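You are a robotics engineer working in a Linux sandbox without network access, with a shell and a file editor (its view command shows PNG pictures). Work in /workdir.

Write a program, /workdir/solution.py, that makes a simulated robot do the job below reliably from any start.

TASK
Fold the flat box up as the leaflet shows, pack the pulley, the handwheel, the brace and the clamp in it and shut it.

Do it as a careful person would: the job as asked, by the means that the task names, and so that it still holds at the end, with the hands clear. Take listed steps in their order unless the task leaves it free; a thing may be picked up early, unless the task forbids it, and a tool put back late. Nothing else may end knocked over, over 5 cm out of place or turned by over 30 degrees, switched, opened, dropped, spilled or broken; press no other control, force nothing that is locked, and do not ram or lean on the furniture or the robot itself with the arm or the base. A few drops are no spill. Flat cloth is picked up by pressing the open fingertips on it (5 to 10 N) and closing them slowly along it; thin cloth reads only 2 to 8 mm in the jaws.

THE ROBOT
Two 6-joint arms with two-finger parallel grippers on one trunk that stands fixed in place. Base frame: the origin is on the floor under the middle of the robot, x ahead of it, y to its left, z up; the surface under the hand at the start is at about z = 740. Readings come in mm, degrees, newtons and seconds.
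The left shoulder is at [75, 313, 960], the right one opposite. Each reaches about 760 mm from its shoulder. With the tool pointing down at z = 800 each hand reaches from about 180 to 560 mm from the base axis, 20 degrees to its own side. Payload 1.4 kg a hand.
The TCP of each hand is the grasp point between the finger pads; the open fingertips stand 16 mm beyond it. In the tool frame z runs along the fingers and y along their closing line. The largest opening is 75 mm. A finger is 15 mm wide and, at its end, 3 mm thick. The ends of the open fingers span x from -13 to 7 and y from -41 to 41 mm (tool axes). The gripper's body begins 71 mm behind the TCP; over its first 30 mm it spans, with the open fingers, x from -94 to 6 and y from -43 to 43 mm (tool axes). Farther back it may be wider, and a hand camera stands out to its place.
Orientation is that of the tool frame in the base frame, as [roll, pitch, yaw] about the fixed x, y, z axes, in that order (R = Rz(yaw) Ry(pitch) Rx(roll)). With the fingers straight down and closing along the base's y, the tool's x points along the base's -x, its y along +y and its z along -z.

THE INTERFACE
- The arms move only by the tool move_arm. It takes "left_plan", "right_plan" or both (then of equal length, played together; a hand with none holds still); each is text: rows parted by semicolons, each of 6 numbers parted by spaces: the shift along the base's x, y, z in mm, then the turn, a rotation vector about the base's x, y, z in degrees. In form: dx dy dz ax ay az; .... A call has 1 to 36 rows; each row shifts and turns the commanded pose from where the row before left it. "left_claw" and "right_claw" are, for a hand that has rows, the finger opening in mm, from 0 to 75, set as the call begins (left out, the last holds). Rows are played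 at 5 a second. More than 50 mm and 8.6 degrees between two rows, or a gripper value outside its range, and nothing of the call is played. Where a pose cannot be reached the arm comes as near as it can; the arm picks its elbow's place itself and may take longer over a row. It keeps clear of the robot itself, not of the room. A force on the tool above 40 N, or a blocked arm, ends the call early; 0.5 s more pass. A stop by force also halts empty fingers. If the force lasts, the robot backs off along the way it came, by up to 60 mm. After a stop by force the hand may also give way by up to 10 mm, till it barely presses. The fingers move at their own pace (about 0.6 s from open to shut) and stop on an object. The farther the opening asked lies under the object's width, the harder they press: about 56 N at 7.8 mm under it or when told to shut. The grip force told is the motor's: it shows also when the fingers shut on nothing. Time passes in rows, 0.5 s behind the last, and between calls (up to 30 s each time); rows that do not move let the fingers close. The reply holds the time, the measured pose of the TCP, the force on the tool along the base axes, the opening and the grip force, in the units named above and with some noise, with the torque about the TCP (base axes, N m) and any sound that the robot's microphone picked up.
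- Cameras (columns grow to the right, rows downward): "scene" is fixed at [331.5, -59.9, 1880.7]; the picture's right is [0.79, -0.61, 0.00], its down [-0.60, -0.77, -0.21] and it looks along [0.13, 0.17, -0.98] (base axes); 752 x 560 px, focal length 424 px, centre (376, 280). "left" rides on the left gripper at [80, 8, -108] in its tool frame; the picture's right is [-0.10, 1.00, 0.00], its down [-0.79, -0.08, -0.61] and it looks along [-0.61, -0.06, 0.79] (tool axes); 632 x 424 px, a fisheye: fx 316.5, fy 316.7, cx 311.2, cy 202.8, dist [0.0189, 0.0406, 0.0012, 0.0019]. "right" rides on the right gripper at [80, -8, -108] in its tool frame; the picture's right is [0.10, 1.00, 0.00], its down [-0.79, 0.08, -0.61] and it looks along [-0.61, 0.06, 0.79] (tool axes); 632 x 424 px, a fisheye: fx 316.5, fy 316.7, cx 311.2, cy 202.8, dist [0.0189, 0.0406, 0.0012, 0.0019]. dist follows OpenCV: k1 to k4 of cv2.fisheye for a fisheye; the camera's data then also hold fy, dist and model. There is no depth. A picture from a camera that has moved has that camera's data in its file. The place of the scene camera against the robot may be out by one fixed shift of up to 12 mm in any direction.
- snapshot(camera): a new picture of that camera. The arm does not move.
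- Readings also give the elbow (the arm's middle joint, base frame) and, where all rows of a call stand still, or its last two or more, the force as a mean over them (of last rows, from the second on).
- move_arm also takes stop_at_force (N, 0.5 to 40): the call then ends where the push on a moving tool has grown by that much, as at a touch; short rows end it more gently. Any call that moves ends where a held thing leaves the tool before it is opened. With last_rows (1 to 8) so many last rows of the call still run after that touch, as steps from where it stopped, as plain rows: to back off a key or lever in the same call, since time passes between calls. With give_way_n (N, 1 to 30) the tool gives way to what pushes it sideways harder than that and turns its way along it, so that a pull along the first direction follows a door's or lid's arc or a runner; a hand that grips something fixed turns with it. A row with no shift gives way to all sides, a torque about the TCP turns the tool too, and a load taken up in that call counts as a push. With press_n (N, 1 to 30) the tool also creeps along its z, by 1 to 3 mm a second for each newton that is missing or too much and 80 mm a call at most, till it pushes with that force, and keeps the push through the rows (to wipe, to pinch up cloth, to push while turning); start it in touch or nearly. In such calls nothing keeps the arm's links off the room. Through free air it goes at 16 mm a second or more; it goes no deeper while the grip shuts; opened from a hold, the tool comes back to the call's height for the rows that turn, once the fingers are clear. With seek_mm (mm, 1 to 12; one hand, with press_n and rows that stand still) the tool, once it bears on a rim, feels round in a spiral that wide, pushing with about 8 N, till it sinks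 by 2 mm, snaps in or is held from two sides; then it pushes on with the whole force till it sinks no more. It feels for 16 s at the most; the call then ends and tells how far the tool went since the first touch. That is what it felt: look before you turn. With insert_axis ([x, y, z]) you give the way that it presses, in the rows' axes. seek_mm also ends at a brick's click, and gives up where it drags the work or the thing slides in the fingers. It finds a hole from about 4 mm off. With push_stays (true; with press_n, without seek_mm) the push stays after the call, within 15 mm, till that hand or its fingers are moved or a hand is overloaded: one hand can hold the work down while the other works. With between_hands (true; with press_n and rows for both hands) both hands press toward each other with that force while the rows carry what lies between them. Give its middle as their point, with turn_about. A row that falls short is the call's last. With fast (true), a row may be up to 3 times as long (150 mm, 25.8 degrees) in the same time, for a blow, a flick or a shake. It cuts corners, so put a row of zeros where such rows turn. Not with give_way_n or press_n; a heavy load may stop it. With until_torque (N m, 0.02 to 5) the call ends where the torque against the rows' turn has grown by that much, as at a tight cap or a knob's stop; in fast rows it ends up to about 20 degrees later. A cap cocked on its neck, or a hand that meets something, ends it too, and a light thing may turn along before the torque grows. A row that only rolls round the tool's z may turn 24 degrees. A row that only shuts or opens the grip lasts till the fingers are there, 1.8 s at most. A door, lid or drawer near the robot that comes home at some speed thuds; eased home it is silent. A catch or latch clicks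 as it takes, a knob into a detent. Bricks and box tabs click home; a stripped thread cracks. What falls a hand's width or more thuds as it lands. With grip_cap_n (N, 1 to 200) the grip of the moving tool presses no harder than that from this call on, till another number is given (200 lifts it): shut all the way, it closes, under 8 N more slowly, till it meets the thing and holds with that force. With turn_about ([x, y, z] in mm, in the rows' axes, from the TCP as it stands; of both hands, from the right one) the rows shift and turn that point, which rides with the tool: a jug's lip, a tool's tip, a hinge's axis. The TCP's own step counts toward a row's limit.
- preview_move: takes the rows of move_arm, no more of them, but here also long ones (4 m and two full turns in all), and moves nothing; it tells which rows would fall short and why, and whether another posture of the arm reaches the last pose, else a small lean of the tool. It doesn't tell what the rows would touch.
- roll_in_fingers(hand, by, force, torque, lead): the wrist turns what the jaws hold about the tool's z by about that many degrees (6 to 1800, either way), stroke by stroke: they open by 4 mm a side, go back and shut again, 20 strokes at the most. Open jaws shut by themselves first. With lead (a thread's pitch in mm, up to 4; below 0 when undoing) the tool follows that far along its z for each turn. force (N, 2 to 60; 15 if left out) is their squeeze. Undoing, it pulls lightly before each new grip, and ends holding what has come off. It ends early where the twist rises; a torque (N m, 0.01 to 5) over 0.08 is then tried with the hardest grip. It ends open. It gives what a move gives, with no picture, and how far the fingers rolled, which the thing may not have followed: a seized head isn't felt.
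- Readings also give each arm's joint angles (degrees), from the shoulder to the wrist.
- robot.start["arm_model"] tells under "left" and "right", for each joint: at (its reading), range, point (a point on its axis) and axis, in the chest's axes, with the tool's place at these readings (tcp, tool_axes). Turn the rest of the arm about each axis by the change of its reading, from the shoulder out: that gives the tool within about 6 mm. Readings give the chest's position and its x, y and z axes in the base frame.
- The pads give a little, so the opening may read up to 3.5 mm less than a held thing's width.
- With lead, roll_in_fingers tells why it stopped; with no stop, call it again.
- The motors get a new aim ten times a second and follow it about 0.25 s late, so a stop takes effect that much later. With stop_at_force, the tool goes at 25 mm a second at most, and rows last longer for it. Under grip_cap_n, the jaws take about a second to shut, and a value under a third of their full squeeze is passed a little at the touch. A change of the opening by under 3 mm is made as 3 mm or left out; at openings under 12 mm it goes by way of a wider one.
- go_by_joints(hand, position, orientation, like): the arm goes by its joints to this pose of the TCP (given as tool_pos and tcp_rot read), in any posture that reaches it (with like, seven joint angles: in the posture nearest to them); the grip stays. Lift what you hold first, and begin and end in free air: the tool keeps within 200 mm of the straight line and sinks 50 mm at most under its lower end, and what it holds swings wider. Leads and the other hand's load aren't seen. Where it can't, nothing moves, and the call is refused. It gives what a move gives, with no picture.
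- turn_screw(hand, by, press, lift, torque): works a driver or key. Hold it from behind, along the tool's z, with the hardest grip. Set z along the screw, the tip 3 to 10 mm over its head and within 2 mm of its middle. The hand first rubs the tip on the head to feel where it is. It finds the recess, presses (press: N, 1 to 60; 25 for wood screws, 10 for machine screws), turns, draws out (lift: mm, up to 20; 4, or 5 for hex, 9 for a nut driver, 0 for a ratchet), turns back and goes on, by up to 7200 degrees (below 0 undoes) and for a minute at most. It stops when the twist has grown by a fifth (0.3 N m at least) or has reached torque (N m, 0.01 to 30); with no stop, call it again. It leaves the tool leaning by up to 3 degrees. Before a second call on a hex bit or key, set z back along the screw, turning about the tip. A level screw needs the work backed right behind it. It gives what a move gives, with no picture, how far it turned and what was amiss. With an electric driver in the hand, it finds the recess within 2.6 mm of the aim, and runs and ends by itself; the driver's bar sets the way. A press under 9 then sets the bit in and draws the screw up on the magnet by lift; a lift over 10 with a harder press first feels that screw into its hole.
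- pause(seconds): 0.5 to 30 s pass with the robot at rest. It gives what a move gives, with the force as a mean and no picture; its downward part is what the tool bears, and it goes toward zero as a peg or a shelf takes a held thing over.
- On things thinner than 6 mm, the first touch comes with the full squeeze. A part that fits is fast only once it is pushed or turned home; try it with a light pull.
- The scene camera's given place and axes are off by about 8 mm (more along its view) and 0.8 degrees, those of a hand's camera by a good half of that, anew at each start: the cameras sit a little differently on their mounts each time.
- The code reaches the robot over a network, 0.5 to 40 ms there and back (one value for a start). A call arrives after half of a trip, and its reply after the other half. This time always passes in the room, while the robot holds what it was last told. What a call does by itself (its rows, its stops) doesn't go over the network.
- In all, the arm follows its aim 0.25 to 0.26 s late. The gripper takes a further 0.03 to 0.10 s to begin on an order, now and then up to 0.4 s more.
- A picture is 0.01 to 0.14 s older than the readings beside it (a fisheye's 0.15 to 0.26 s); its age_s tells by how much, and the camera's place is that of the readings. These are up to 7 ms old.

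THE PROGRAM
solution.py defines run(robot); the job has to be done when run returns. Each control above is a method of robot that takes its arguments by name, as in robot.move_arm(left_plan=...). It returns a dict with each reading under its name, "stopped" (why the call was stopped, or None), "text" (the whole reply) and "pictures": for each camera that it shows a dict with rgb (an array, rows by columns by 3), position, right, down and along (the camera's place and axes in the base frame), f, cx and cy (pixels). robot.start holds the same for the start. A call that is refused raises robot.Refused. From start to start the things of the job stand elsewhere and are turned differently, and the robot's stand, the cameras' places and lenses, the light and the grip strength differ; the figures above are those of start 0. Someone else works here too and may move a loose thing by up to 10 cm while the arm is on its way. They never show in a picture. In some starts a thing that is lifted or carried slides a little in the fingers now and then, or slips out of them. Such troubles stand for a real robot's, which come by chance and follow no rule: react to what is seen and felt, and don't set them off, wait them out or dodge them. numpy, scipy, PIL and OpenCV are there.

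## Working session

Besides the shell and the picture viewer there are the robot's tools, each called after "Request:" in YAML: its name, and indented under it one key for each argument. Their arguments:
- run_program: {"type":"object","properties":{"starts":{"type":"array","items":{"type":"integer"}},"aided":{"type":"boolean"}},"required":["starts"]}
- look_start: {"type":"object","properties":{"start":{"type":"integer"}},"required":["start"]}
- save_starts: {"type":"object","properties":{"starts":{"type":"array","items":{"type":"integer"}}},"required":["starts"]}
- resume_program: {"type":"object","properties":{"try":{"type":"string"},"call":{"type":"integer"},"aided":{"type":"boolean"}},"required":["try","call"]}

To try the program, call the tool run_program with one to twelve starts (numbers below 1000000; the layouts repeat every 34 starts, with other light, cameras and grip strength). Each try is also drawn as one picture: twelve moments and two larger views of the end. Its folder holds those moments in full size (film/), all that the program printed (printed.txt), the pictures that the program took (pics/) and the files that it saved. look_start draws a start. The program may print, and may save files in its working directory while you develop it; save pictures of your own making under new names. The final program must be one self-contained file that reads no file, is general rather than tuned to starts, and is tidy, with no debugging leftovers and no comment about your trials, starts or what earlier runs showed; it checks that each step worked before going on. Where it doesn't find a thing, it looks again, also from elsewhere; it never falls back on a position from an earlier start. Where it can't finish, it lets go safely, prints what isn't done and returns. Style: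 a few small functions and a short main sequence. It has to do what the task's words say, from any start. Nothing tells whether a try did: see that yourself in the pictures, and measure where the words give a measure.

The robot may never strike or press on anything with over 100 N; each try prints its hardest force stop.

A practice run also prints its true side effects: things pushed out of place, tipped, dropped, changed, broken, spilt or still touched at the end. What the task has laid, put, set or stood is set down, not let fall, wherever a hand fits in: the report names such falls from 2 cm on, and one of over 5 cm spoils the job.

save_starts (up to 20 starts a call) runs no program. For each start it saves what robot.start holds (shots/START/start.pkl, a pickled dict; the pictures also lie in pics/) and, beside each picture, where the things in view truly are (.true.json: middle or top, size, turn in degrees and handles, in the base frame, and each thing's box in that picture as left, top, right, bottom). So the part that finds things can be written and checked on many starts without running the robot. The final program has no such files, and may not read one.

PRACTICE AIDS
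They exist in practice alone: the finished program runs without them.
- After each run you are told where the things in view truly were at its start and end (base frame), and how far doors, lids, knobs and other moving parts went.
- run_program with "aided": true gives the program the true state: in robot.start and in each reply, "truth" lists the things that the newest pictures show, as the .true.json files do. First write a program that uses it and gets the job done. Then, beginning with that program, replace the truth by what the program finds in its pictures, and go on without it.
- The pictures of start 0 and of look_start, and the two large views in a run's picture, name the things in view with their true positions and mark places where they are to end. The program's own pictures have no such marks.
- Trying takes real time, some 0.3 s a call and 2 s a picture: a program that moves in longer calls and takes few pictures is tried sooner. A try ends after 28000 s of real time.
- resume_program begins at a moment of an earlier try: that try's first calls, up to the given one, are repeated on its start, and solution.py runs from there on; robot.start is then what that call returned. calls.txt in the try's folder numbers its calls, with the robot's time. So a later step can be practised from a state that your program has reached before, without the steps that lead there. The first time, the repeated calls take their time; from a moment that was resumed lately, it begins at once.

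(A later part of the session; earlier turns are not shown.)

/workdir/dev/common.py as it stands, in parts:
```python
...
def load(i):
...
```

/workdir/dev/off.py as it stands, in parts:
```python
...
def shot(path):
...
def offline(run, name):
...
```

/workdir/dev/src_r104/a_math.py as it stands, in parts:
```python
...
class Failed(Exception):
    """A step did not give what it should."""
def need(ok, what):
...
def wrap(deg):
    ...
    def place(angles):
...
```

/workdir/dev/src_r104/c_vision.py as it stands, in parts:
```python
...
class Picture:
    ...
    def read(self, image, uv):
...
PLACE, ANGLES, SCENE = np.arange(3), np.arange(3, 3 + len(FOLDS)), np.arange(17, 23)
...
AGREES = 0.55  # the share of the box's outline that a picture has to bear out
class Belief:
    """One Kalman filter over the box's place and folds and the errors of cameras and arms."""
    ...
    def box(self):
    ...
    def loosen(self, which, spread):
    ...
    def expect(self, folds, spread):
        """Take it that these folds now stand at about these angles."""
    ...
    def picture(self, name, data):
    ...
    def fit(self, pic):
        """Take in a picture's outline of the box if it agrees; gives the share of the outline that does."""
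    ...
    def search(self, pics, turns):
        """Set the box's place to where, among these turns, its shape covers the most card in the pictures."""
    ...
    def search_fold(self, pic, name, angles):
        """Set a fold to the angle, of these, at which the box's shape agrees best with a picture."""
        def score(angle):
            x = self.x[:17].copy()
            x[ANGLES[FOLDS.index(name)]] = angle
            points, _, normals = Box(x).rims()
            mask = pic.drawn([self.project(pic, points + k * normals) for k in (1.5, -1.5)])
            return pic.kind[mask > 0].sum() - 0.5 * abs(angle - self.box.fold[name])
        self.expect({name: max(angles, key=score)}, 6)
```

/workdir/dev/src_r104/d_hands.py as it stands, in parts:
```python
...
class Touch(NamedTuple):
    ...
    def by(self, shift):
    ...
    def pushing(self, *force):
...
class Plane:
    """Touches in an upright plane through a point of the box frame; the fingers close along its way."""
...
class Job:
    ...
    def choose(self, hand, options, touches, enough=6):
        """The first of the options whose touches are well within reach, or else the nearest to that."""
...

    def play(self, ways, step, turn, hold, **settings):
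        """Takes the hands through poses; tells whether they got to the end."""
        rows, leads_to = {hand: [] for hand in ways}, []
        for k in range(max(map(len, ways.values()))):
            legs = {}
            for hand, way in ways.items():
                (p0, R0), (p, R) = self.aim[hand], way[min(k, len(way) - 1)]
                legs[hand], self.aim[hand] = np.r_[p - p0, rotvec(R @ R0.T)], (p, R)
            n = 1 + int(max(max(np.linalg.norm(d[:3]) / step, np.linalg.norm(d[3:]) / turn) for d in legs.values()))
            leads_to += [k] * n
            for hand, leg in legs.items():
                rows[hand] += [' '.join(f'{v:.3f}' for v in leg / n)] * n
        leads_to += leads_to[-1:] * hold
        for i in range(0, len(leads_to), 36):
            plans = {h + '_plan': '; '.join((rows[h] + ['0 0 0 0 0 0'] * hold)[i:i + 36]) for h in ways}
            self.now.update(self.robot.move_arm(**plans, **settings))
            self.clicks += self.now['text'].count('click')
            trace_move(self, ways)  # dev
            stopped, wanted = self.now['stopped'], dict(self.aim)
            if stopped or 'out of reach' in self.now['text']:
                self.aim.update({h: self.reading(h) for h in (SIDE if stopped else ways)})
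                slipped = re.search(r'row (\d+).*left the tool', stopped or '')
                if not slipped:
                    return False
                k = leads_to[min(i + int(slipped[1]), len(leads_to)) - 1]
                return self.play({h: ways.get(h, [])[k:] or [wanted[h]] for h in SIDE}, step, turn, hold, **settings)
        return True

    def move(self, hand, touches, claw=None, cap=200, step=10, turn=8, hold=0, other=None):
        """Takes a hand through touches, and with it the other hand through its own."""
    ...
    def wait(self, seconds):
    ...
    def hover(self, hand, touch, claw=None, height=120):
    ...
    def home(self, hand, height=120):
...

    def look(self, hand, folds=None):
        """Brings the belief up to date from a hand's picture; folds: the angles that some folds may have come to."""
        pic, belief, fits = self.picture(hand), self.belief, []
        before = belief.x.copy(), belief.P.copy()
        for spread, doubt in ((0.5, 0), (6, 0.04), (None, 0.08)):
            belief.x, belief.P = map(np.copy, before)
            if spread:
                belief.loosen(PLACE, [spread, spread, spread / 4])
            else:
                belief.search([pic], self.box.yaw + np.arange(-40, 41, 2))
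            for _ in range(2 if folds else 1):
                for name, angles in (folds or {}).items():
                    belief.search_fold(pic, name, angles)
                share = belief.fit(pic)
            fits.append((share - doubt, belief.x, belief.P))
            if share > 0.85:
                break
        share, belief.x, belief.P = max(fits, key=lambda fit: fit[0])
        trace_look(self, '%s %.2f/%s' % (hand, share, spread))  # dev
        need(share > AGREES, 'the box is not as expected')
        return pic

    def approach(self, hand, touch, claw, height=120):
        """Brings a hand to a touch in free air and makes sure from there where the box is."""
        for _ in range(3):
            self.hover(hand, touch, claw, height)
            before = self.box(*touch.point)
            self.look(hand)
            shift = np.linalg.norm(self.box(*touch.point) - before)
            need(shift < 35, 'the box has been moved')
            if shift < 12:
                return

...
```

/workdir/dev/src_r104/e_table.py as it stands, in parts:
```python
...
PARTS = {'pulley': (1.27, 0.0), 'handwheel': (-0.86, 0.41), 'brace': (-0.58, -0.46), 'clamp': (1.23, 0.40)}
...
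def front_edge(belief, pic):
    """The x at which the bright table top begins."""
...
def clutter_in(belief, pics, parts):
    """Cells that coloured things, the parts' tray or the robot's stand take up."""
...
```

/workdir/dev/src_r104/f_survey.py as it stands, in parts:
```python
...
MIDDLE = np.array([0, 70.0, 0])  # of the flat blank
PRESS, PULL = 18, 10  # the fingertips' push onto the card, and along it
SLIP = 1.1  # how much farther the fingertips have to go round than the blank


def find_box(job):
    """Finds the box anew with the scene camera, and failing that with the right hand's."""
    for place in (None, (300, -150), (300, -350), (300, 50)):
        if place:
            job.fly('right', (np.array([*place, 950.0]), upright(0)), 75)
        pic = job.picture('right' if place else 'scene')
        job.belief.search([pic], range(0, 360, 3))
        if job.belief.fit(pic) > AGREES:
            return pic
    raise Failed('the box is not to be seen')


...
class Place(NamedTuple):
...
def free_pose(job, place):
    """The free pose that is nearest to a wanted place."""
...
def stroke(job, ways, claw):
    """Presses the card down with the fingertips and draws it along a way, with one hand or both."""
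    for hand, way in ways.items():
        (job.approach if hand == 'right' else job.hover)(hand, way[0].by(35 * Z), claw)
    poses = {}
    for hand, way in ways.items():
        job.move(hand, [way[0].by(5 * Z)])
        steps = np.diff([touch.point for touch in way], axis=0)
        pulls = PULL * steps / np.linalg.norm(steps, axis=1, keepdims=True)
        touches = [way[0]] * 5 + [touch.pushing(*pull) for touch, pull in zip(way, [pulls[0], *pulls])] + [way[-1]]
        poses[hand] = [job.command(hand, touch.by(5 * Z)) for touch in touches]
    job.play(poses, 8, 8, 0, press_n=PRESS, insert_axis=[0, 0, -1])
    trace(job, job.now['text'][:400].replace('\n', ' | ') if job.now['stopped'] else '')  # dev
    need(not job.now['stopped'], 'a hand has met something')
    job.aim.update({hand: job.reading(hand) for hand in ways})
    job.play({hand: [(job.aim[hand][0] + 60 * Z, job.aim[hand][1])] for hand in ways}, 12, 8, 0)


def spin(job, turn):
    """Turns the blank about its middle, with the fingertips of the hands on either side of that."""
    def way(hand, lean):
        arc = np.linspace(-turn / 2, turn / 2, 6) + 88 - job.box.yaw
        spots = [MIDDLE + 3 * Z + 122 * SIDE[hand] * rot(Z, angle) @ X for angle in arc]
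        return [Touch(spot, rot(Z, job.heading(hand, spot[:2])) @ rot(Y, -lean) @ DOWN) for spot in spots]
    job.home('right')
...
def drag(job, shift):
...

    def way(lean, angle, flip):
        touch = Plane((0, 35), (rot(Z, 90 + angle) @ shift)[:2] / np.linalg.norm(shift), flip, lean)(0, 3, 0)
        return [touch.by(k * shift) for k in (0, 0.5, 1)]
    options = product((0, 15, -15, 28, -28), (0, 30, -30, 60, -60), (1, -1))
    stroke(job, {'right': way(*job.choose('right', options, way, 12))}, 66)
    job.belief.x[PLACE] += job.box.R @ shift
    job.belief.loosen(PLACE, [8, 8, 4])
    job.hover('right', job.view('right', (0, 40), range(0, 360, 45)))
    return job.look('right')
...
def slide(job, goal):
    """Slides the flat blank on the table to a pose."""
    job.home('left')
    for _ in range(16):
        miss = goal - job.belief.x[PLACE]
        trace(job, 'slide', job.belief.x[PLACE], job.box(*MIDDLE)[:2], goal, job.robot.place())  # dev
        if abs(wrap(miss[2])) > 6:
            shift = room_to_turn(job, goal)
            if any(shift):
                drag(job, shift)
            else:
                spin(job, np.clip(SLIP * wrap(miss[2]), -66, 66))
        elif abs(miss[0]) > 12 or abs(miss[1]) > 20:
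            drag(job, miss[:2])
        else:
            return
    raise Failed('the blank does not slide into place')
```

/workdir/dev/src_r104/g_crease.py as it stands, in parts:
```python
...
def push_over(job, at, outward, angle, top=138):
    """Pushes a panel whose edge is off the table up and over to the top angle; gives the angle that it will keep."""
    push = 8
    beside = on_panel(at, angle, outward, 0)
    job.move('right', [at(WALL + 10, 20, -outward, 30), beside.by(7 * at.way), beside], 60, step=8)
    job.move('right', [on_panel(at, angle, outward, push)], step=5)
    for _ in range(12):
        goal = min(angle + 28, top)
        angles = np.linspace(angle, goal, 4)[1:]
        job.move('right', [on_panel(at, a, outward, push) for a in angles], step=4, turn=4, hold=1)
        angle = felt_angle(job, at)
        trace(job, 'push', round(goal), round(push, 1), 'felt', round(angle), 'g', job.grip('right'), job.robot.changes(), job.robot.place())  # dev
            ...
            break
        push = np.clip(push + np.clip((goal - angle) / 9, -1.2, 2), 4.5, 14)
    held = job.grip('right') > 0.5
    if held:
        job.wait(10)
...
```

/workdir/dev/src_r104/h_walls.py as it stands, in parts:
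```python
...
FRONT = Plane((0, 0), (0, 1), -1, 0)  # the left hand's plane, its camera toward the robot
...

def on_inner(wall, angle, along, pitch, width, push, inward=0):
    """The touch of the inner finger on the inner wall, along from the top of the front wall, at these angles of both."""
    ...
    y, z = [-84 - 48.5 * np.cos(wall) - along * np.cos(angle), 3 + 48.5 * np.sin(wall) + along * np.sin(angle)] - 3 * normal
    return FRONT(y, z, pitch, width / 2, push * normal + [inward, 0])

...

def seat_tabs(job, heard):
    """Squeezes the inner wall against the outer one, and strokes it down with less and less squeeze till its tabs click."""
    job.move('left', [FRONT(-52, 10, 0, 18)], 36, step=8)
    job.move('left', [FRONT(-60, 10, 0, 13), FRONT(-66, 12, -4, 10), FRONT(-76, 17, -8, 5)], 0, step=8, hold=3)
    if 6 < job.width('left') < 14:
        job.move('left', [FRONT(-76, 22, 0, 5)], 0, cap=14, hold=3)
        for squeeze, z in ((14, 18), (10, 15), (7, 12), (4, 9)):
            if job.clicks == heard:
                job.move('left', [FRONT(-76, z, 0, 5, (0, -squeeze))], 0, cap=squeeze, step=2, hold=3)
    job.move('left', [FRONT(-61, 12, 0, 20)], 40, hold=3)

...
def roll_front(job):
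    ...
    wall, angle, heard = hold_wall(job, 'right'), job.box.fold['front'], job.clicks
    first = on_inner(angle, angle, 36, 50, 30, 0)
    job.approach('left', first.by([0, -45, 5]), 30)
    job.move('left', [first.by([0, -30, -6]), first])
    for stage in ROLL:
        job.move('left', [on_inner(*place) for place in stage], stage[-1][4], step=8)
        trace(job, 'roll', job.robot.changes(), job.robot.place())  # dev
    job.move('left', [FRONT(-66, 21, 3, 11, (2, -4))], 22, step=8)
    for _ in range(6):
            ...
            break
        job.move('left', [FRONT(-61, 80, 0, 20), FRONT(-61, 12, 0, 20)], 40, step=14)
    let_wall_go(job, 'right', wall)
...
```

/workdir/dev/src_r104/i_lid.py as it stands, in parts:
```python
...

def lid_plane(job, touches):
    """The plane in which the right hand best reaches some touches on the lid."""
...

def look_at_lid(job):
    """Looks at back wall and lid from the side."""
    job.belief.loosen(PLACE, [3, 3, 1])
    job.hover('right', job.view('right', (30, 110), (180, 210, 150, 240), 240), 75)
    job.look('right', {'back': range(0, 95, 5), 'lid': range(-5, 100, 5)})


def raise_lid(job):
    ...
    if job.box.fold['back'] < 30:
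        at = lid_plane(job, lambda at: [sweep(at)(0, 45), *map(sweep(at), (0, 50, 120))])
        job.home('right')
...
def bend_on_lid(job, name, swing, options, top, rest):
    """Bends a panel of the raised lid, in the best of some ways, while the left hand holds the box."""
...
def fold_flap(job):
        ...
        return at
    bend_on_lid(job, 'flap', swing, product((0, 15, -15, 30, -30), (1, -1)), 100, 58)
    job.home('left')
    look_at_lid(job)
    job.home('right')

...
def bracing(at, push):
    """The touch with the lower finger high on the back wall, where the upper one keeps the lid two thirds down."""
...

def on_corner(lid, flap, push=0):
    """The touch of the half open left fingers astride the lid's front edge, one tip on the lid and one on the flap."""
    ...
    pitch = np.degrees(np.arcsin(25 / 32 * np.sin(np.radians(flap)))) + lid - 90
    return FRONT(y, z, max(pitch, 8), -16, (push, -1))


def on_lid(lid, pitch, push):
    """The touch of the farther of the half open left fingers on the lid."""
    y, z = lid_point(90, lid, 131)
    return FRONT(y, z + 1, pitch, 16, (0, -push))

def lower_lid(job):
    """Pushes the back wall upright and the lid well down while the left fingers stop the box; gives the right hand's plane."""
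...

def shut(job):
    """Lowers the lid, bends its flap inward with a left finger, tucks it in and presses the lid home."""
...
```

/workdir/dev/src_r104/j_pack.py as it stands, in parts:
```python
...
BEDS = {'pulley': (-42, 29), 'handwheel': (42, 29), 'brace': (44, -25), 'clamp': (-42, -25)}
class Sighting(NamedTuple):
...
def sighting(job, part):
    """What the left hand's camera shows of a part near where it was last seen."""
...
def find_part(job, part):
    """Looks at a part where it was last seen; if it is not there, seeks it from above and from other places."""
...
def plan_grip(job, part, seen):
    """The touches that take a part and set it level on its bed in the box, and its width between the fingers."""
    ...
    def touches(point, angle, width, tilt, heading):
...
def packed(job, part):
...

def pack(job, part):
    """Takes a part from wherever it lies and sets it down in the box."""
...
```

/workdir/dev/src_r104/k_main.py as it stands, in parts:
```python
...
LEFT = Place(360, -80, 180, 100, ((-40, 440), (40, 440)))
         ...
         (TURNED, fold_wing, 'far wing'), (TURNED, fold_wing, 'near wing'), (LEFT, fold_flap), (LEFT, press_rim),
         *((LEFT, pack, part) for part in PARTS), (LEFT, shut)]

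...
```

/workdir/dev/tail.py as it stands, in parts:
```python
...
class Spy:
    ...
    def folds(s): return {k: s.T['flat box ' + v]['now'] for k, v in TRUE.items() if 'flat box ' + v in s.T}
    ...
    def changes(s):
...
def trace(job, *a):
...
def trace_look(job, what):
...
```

```bash
cd /workdir; cat > dev/places.py <<'E'
exec(open('/workdir/dev/off.py').read())
trace_choice=lambda *a:0
states={'FIRST':'pull clear','INSIDE':'fold side far side','EARS':'fold side near side','LEFT':'raise front','TURNED':'raise lid'}
jobs={k:offline('104_start17',v)[0] for k,v in states.items()}
for s in range(34):
    d=shot(f'shots/{s}/pics/000_scene.png'); b=Belief(); pic=b.picture('scene',d)
    j=json.load(open(f'shots/{s}/pics/000_scene.true.json')); j=j if isinstance(j,list) else j['things']
    for f in glob.glob(f'shots/{s}/pics/000_[lr]*.true.json'):
        k=json.load(open(f)); j+=k if isinstance(k,list) else k['things']
    T={t['name']:t for t in j}
    parts={p:np.array(T[p]['centre'][:2]) for p in PARTS if p in T}
    if len(parts)<3: print(s,'parts?',list(parts)); continue
    edge=front_edge(b,pic); out=[]
    for k,job in jobs.items():
        job.belief.x[17:]=0; job.parts=parts; job.edge=edge; job.room=np.inf
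        pic2=b.picture('scene',d)
        clutter=clutter_in(b,[pic2],parts)
        room = cv2.distanceTransform(1 - clutter, cv2.DIST_L2, 5) - cv2.distanceTransform(clutter, cv2.DIST_L2, 5)
        job.room=4*room
        out.append('%s %d %d'%(k[0],*free_pose(job,globals()[k])[:2]))
    print('%2d'%s,'edge',int(edge),'tray',np.mean(list(parts.values()),0).round().astype(int),' | '.join(out))
E
python3 dev/places.py
```

```text
 0 edge 268 tray [549 148] F 343 -200 | I 446 -200 | E 368 -220 | L 368 -80 | T 453 -80
 1 edge 248 tray [439  56] F 343 -224 | I 431 -248 | E 363 -268 | L 358 -144 | T 450 -184
 2 edge 208 tray [335 186] F 343 -200 | I 411 -200 | E 363 -220 | L 358 -80 | T 455 -80
 3 edge 192 tray [324 233] F 345 -200 | I 410 -200 | E 367 -204 | L 362 -80 | T 450 -80
 4 edge 204 tray [341 167] F 345 -200 | I 412 -200 | E 364 -220 | L 359 -80 | T 455 -80
 5 edge 236 tray [412 289] F 346 -200 | I 414 -200 | E 366 -220 | L 361 -80 | T 455 -80
 6 edge 284 tray [472 164] F 344 -200 | I 462 -200 | E 384 -220 | L 384 -80 | T 454 -88
 7 edge 188 tray [423 202] F 345 -200 | I 411 -200 | E 363 -220 | L 358 -80 | T 455 -80
 8 edge 200 tray [477  47] F 345 -224 | I 403 -248 | E 360 -260 | L 360 -144 | T 440 -176
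 9 edge 236 tray [470  40] F 346 -256 | I 414 -256 | E 346 -260 | L 361 -160 | T 470 -176
10 edge 212 tray [432 124] F 347 -200 | I 410 -200 | E 362 -228 | L 362 -96 | T 460 -104
11 edge 260 tray [512 178] F 345 -200 | I 438 -200 | E 365 -220 | L 360 -80 | T 455 -80
12 edge 184 tray [472 290] F 345 -200 | I 412 -200 | E 365 -220 | L 359 -80 | T 455 -80
13 edge 236 tray [554 150] F 346 -200 | I 414 -200 | E 366 -220 | L 361 -80 | T 455 -80
14 edge 196 tray [466 130] F 345 -200 | I 409 -200 | E 366 -220 | L 361 -80 | T 455 -96
15 edge 196 tray [511 211] F 345 -200 | I 409 -200 | E 366 -220 | L 361 -80 | T 455 -80
16 edge 192 tray [444 224] F 345 -192 | I 410 -192 | E 362 -196 | L 362 -80 | T 455 -80
17 edge 204 tray [368 138] F 345 -200 | I 412 -200 | E 364 -220 | L 359 -80 | T 455 -88
18 edge 252 tray [401  12] F 337 -288 | I 430 -296 | E 352 -316 | L 362 -192 | T 475 -200
19 edge 196 tray [496 284] F 345 -200 | I 409 -200 | E 366 -220 | L 361 -80 | T 455 -80
20 edge 232 tray [540 163] F 347 -200 | I 410 -200 | E 367 -220 | L 362 -80 | T 455 -80
21 edge 196 tray [368 135] F 345 -200 | I 409 -200 | E 366 -228 | L 361 -80 | T 455 -80
22 edge 200 tray [318  85] F 345 -208 | I 408 -200 | E 365 -252 | L 365 -112 | T 460 -88
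23 edge 220 tray [380 246] F 345 -184 | I 408 -176 | E 365 -180 | L 360 -72 | T 455 -80
24 edge 296 tray [594 175] F 356 -200 | I 474 -200 | E 396 -220 | L 396 -80 | T 456 -80
25 edge 180 tray [471 345] F 345 -184 | I 408 -184 | E 365 -188 | L 360 -80 | T 455 -80
26 edge 260 tray [538 271] F 345 -200 | I 438 -200 | E 365 -220 | L 360 -80 | T 455 -80
27 edge 192 tray [470 142] F 345 -200 | I 410 -200 | E 367 -220 | L 362 -80 | T 455 -96
28 edge 196 tray [460 180] F 345 -200 | I 409 -200 | E 366 -220 | L 361 -80 | T 455 -80
29 edge 200 tray [356 142] F 345 -200 | I 408 -200 | E 365 -220 | L 360 -80 | T 455 -80
30 edge 200 tray [495 173] F 345 -200 | I 408 -200 | E 365 -220 | L 360 -80 | T 455 -80
31 edge 200 tray [374 227] F 345 -200 | I 408 -200 | E 365 -220 | L 360 -80 | T 455 -80
32 edge 256 tray [420 193] F 346 -200 | I 434 -200 | E 366 -220 | L 361 -80 | T 455 -80
33 edge 196 tray [293 135] F 345 -200 | I 409 -200 | E 366 -220 | L 361 -80 | T 455 -80
```

```bash
cd /workdir; python3 - <<'E'
def sub(p, *pairs):
    s=open(p).read()
    for a,b in pairs:
        assert s.count(a)==1,(p,a,s.count(a))
        s=s.replace(a,b)
    open(p,'w').write(s)

sub('src/c_vision.py',
("""        self.expect({name: max(angles, key=score)}, 6)
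""","""        self.expect({name: max(angles, key=score)}, 6)

    def match(self, pic, folds):
        \"\"\"Takes in a picture, doubting ever more of what was believed; tells whether it shows the box.

        folds: the angles that some folds may have come to.
        \"\"\"
        before, fits = (self.x.copy(), self.P.copy()), []
        any_fold = {name: angle + np.arange(-45, 46, 5) for name, angle in self.box.fold.items()}
        for spread, sought, doubt in ((0.5, folds, 0), (6, folds, 0.04), (None, folds, 0.08), (3, any_fold | folds, 0.2)):
            self.x, self.P = map(np.copy, before)
            if spread:
                self.loosen(PLACE, [spread, spread, spread / 4])
            else:
                self.search([pic], self.box.yaw + np.arange(-40, 41, 2))
            for _ in range(2 if sought else 1):
                for name, angles in sought.items():
                    self.search_fold(pic, name, angles)
                share = self.fit(pic)
            fits.append((share - doubt, self.x, self.P))
            share, x, P = max(fits, key=lambda fit: fit[0])
            if share > (0.8 if spread else AGREES):
                break
        self.x, self.P = (x, P) if share > AGREES else before
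        self.told = '%.2f/%s' % (share, spread)  # dev
        return share > AGREES
"""))

s=open('src/d_hands.py').read()
a=s.index("    def look(self, hand, folds=None):"); b=s.index("    def approach(")
s=s[:a]+'''    def look(self, camera, folds=None):
        """Brings the belief up to date from a new picture, and gives that."""
        pic = self.picture(camera)
        seen = self.belief.match(pic, folds or {})
        trace_look(self, camera + ' ' + self.belief.told)  # dev
        need(seen, 'the box is not as expected')
        return pic

'''+s[b:]
s=s.replace('''    def play(self, ways''','''    def plane(self, hand, touches):
        """The plane along the box's middle, from front to back, in which a hand best reaches some touches."""
        ways = product((0, 10, 20, 30, 40), [-1]) if hand == 'left' else product((0, 10, -10, 20, -20), (-1, 1))
        options = [((0, 0), (0, 1), flip, lean) for lean, flip in ways]
        return Plane(*self.choose(hand, options, lambda *option: touches(Plane(*option))))

    def play(self, ways''')
open('src/d_hands.py','w').write(s)

sub('src/f_survey.py',
("PRESS, PULL = 18, 10  # the fingertips' push onto the card, and along it\nSLIP = 1.1  # how much farther the fingertips have to go round than the blank\n",
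 "PRESS, PULL = 7, 6  # the fingertips' push onto the card, and along it\n"),
("        if job.belief.fit(pic) > AGREES:\n            return pic","        if job.belief.match(pic, {}):\n            return pic"),
("""    need(not job.now['stopped'], 'a hand has met something')
    job.aim.update""","""    job.aim.update"""),
("spin(job, np.clip(SLIP * wrap(miss[2]), -66, 66))","spin(job, wrap(miss[2]))"),
("""    def way(hand, lean):
        arc = np.linspace(-turn / 2, turn / 2, 6) + 88 - job.box.yaw
""","""    def way(hand, lean):
        half = np.sign(turn) * min(0.55 * abs(turn) + 3.5, 33)  # the fingertips slip and give a little
        arc = np.linspace(-half, half, 6) + 88 - job.box.yaw
"""),
("""    def way(lean, angle, flip):
        touch = Plane((0, 35), (rot""","""    def way(spot, lean, angle, flip):
        touch = Plane(spot, (rot"""),
("""        return [touch.by(k * shift) for k in (0, 0.5, 1)]
    options = product((0, 15, -15, 28, -28), (0, 30, -30, 60, -60), (1, -1))
    stroke(job, {'right': way(*job.choose('right', options, way, 12))}, 66)
""","""        return [touch.by(k * shift) for k in (0, 0.5, 1)]
    spots = (0, 35), (-55, 35), (55, 35), (0, -40), (0, 180)
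    options = product(spots, (0, 15, -15, 28, -28), (0, 30, -30, 60, -60), (1, -1))
    best = job.choose('right', options, lambda *option: [t.by(z * Z) for t in way(*option) for z in (0, 110)], 12)
    stroke(job, {'right': way(*best)}, 66)
"""))

sub('src/g_crease.py',
("np.clip((goal - angle) / 9, -1.2, 2)","np.clip((goal - angle) / 9, -4, 2)"))

sub('src/h_walls.py',
("def on_inner(wall, angle,","def on_inner(at, wall, angle,"),
("    return FRONT(y, z, pitch, width / 2, push","    return at(y, z, pitch, width / 2, push"),
("def seat_tabs(job, heard):","def seat_tabs(job, at, heard):"),
("[FRONT(-52, 10, 0, 18)]","[at(-52, 10, 0, 18)]"),
("[FRONT(-60, 10, 0, 13), FRONT(-66, 12, -4, 10), FRONT(-76, 17, -8, 5)]","[at(-60, 10, 0, 13), at(-66, 12, -4, 10), at(-76, 17, -8, 5)]"),
("[FRONT(-76, 22, 0, 5)]","[at(-76, 22, 0, 5)]"),
("[FRONT(-76, z, 0, 5,","[at(-76, z, 0, 5,"),
("    job.move('left', [FRONT(-61, 12, 0, 20)], 40, hold=3)","    job.move('left', [at(-61, 12, 0, 20)], 40, hold=3)"),
("    first = on_inner(angle, angle, 36, 50, 30, 0)\n","    at = job.plane('left', lambda at: [at(-76, 17, -8, 5), at(-52, 10, 0, 18), at(-61, 80, 0, 20)])\n    first = on_inner(at, angle, angle, 36, 50, 30, 0)\n"),
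("[on_inner(*place) for","[on_inner(at, *place) for"),
("[FRONT(-66, 21, 3, 11, (2, -4))]","[at(-66, 21, 3, 11, (2, -4))]"),
("        seat_tabs(job, heard)\n        job.move('left', [FRONT(-61, 80, 0, 20)], step=20)","        seat_tabs(job, at, heard)\n        job.move('left', [at(-61, 80, 0, 20)], step=20)"),
("[FRONT(-61, 80, 0, 20), FRONT(-61, 12, 0, 20)]","[at(-61, 80, 0, 20), at(-61, 12, 0, 20)]"))

s=open('src/i_lid.py').read()
a=s.index("def lid_plane("); b=s.index("def look_at_lid(")
s=s[:a]+s[b:]
s=s.replace("lid_plane(job, lambda","job.plane('right', lambda")
s=s.replace("def on_corner(lid,","def on_corner(at, lid,").replace("return FRONT(y, z, max(pitch, 8)","return at(y, z, max(pitch, 8)")
s=s.replace("def on_lid(lid,","def on_lid(at, lid,").replace("return FRONT(y, z + 1, pitch","return at(y, z + 1, pitch")
s=s.replace("""    bend_on_lid(job, 'flap', swing, product((0, 15, -15, 30, -30), (1, -1)), 100, 58)
    job.home('left')
    look_at_lid(job)
""","""    bend_on_lid(job, 'flap', swing, product((0, 15, -15, 30, -30), (1, -1)), 100, 58)
""")
s=s.replace('''    """Looks at back wall and lid from the side."""
''','''    """Looks at back wall and lid from the side; gives how far the lid is from lying shut."""
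''').replace("""range(-5, 100, 5)})
""","""range(-5, 100, 5)})
    return 180 - job.box.fold['back'] - job.box.fold['lid']
""")
a=s.index("def shut(job):")
s=s[:a]+'''def tuck_in(job):
    """Lowers the lid, bends its flap inward with a left finger, tucks it in and presses the lid home."""
    behind = lower_lid(job)
    job.hover('left', FRONT(-135, 135, 35), 32)
    job.look('left')
    job.move('right', [bracing(behind, 1)], hold=1)
    trace(job, 'brace', job.robot.changes(), job.robot.place())  # dev
    at = job.plane('left', lambda at: [on_corner(at, 70, 120, 7), on_lid(at, 81, -5, 2), on_lid(at, 91, -8, 6)])
    corners = [on_corner(at, lid, job.box.fold['flap']) for lid in (50, 57, 64, 70)]
    job.move('left', [corners[0].by([0, -35, 10]), *corners], step=8, hold=1)
    trace(job, 'take', job.robot.changes(), job.robot.place())  # dev
    for flap, push in ((78, 2), (100, 5), (120, 7)):
        job.move('left', [on_corner(at, 70, flap, push)], step=5, hold=1, other=[bracing(behind, push)])
        trace(job, 'die', job.robot.changes(), job.robot.place())  # dev
    job.move('left', [on_corner(at, 75, 115, 7), on_corner(at, 79.5, 108, 5)], step=4, hold=1)
    need(job.push('left')[2] > -12, 'the flap does not go in')
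    trace(job, 'tuck', job.robot.changes(), job.robot.place())  # dev
    job.move('left', [on_lid(at, 80, 25, 2), on_lid(at, 80, 10, 2), on_lid(at, 81, -5, 2)], step=6, hold=1)
    trace(job, 'out', job.robot.changes(), job.robot.place())  # dev
    job.move('left', [on_lid(at, 91, -8, 6)], step=4, hold=1)
    trace(job, 'home', job.robot.changes(), job.robot.place())  # dev
    job.wait(10)
    job.move('right', [bracing(behind, 0).by(shift) for shift in ([0, 8, 5], [0, 50, 70])], step=12)
    job.move('left', [on_lid(at, 88, -8, 0), on_lid(at, 88, 0, 0).by([0, -30, 60])], step=8)
    job.belief.expect({'back': 88, 'lid': 92, 'flap': 88, 'near wing': 90, 'far wing': 90}, 3)


def press_lid(job):
    """Presses on the front of a lid that is tucked in."""
    touch = FRONT(-55, 51, 30)
    job.home('right')
    job.hover('left', touch.by(50 * Z), 0)
    job.move('left', [touch, touch.pushing(0, 0, -8)], step=6, hold=8)
    job.move('left', [touch, touch.by(50 * Z)])


def shut(job):
    """Shuts the lid, and sees that it stays shut."""
    for rounds_left in (2, 1, 0):
        job.home('left')
        gape = look_at_lid(job)
        trace(job, 'gape', round(gape, 1), job.robot.folds().get('back', 0) + job.robot.folds().get('lid', 0))  # dev
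        if gape < 1.5 or not rounds_left:
            break
        (press_lid if gape < 12 else tuck_in)(job)
    need(gape < 5, 'the lid does not stay shut')
'''
open('src/i_lid.py','w').write(s)

s=open('src/j_pack.py').read()
a=s.index("def pack(job, part):")
s=s[:a]+'''def take_part(job, part, seen):
    """Grips a part that may be moved meanwhile; gives the touches at which it is taken and to be laid."""
    for _ in range(4):
        before = seen.middle
        job.hover('left', plan_grip(job, part, seen)[0].by(55 * Z), 75, 75)
        seen = sighting(job, part)
        need(seen, f'the {part} has gone')
        if np.hypot(*np.subtract(seen.middle, before)) < 8:
            break
    take, lay, width = plan_grip(job, part, seen)
    job.move('left', [take.by(55 * Z), take.by(20 * Z), take], width + 22, step=12, hold=1)
    job.move('left', [take], 0, hold=3)
    if abs(job.width('left') - width) > 8:
        job.move('left', [take, take, take.by(55 * Z)], 75)
        raise Failed(f'the {part} is not in the fingers')
    return take, lay


def set_down(job, touch):
    job.move('left', [touch.by(60 * Z), touch.by(15 * Z), touch], hold=1)
    trace(job, 'laid', job.width('left'), job.push('left'))  # dev
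    job.move('left', [touch], job.width('left') + 12, hold=3)
    job.move('left', [touch.by(75 * Z)], step=15)


def pack(job, part):
    """Takes a part from wherever it lies and sets it down in the box, unless it is seen to lie there."""
    for _ in range(3):
        seen = find_part(job, part)
        if packed(job, part):
            return
        take, lay = take_part(job, part, seen)
        job.move('left', [take.by(55 * Z)], step=12)
        try:
            job.hover('left', lay.by(60 * Z), height=80)
        except Failed:
            job.hover('left', take.by(60 * Z), height=80)
            set_down(job, take)
            raise
        need(job.width('left') > 10, f'the {part} has slipped out of the fingers')
        with suppress(Failed):
            job.look('left')
        job.parts[part] = job.box(*BEDS[part], 0)[:2]
        set_down(job, lay)
    raise Failed(f'the {part} does not get into the box')


def check_packing(job):
    for part in PARTS:
        pack(job, part)
'''
open('src/j_pack.py','w').write(s)
sub('src/k_main.py',("*((LEFT, pack, part) for part in PARTS), (LEFT, shut)]","*((LEFT, pack, part) for part in PARTS), (LEFT, check_packing), (LEFT, shut)]"))
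E
sh dev/mk.sh dev/all.py; python3 -c "import solution"; python3 --version; grep -n "FRONT" src/*.py | cut -c1-140
```

```text
Python 3.13.15
src/a_math.py:100:TRUNK_FRONT, TRUNK_TOP = 166.0, 862.0
src/a_math.py:107:    return min(ik(hand, p, R)[1], *np.maximum(x - TRUNK_FRONT, z - TRUNK_TOP), *shoulder, *np.hypot(x, y) - 90)
src/h_walls.py:5:FRONT = Plane((0, 0), (0, 1), -1, 0)  # the left hand's plane, its camera toward the robot
src/h_walls.py:113:        return FRONT(-84 - (80 + out) * c, max((80 + out) * s - 3 * c, 0) + 8 * c * c, 55 - angle / 15, 0, (2 * s, 2 * s 
src/h_walls.py:155:    touch = FRONT(-38, 36, 48)
src/i_lid.py:113:    stop = FRONT(-86, 36, 50)
src/i_lid.py:129:    job.hover('left', FRONT(-135, 135, 35), 32)
src/i_lid.py:155:    touch = FRONT(-55, 51, 30)
```

```bash
cd /workdir; sh dev/mk.sh dev/all.py; python3 -c "import solution; print('ok')"; python3 -m pyflakes solution.py 2>/dev/null | head; ls runs | tail -3; grep -n "def match" -A28 src/c_vision.py; sed -n '/^def shut/,$p' src/i_lid.py
```

```text
ok
104_start3
104_start5
104_start8
263:    def match(self, pic, folds):
264-        """Takes in a picture, doubting ever more of what was believed; tells whether it shows the box.
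265-
266-        folds: the angles that some folds may have come to.
267-        """
268-        before, fits = (self.x.copy(), self.P.copy()), []
269-        any_fold = {name: angle + np.arange(-45, 46, 5) for name, angle in self.box.fold.items()}
270-        for spread, sought, doubt in ((0.5, folds, 0), (6, folds, 0.04), (None, folds, 0.08), (3, any_fold | folds, 0.2)):
271-            self.x, self.P = map(np.copy, before)
272-            if spread:
273-                self.loosen(PLACE, [spread, spread, spread / 4])
274-            else:
275-                self.search([pic], self.box.yaw + np.arange(-40, 41, 2))
276-            for _ in range(2 if sought else 1):
277-                for name, angles in sought.items():
278-                    self.search_fold(pic, name, angles)
279-                share = self.fit(pic)
280-            fits.append((share - doubt, self.x, self.P))
281-            share, x, P = max(fits, key=lambda fit: fit[0])
282-            if share > (0.8 if spread else AGREES):
283-                break
284-        self.x, self.P = (x, P) if share > AGREES else before
285-        self.told = '%.2f/%s' % (share, spread)  # dev
286-        return share > AGREES
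287-
def shut(job):
    """Shuts the lid, and sees that it stays shut."""
    for rounds_left in (2, 1, 0):
        job.home('left')
        gape = look_at_lid(job)
        trace(job, 'gape', round(gape, 1), job.robot.folds().get('back', 0) + job.robot.folds().get('lid', 0))  # dev
        if gape < 1.5 or not rounds_left:
            break
        (press_lid if gape < 12 else tuck_in)(job)
    need(gape < 5, 'the lid does not stay shut')
```

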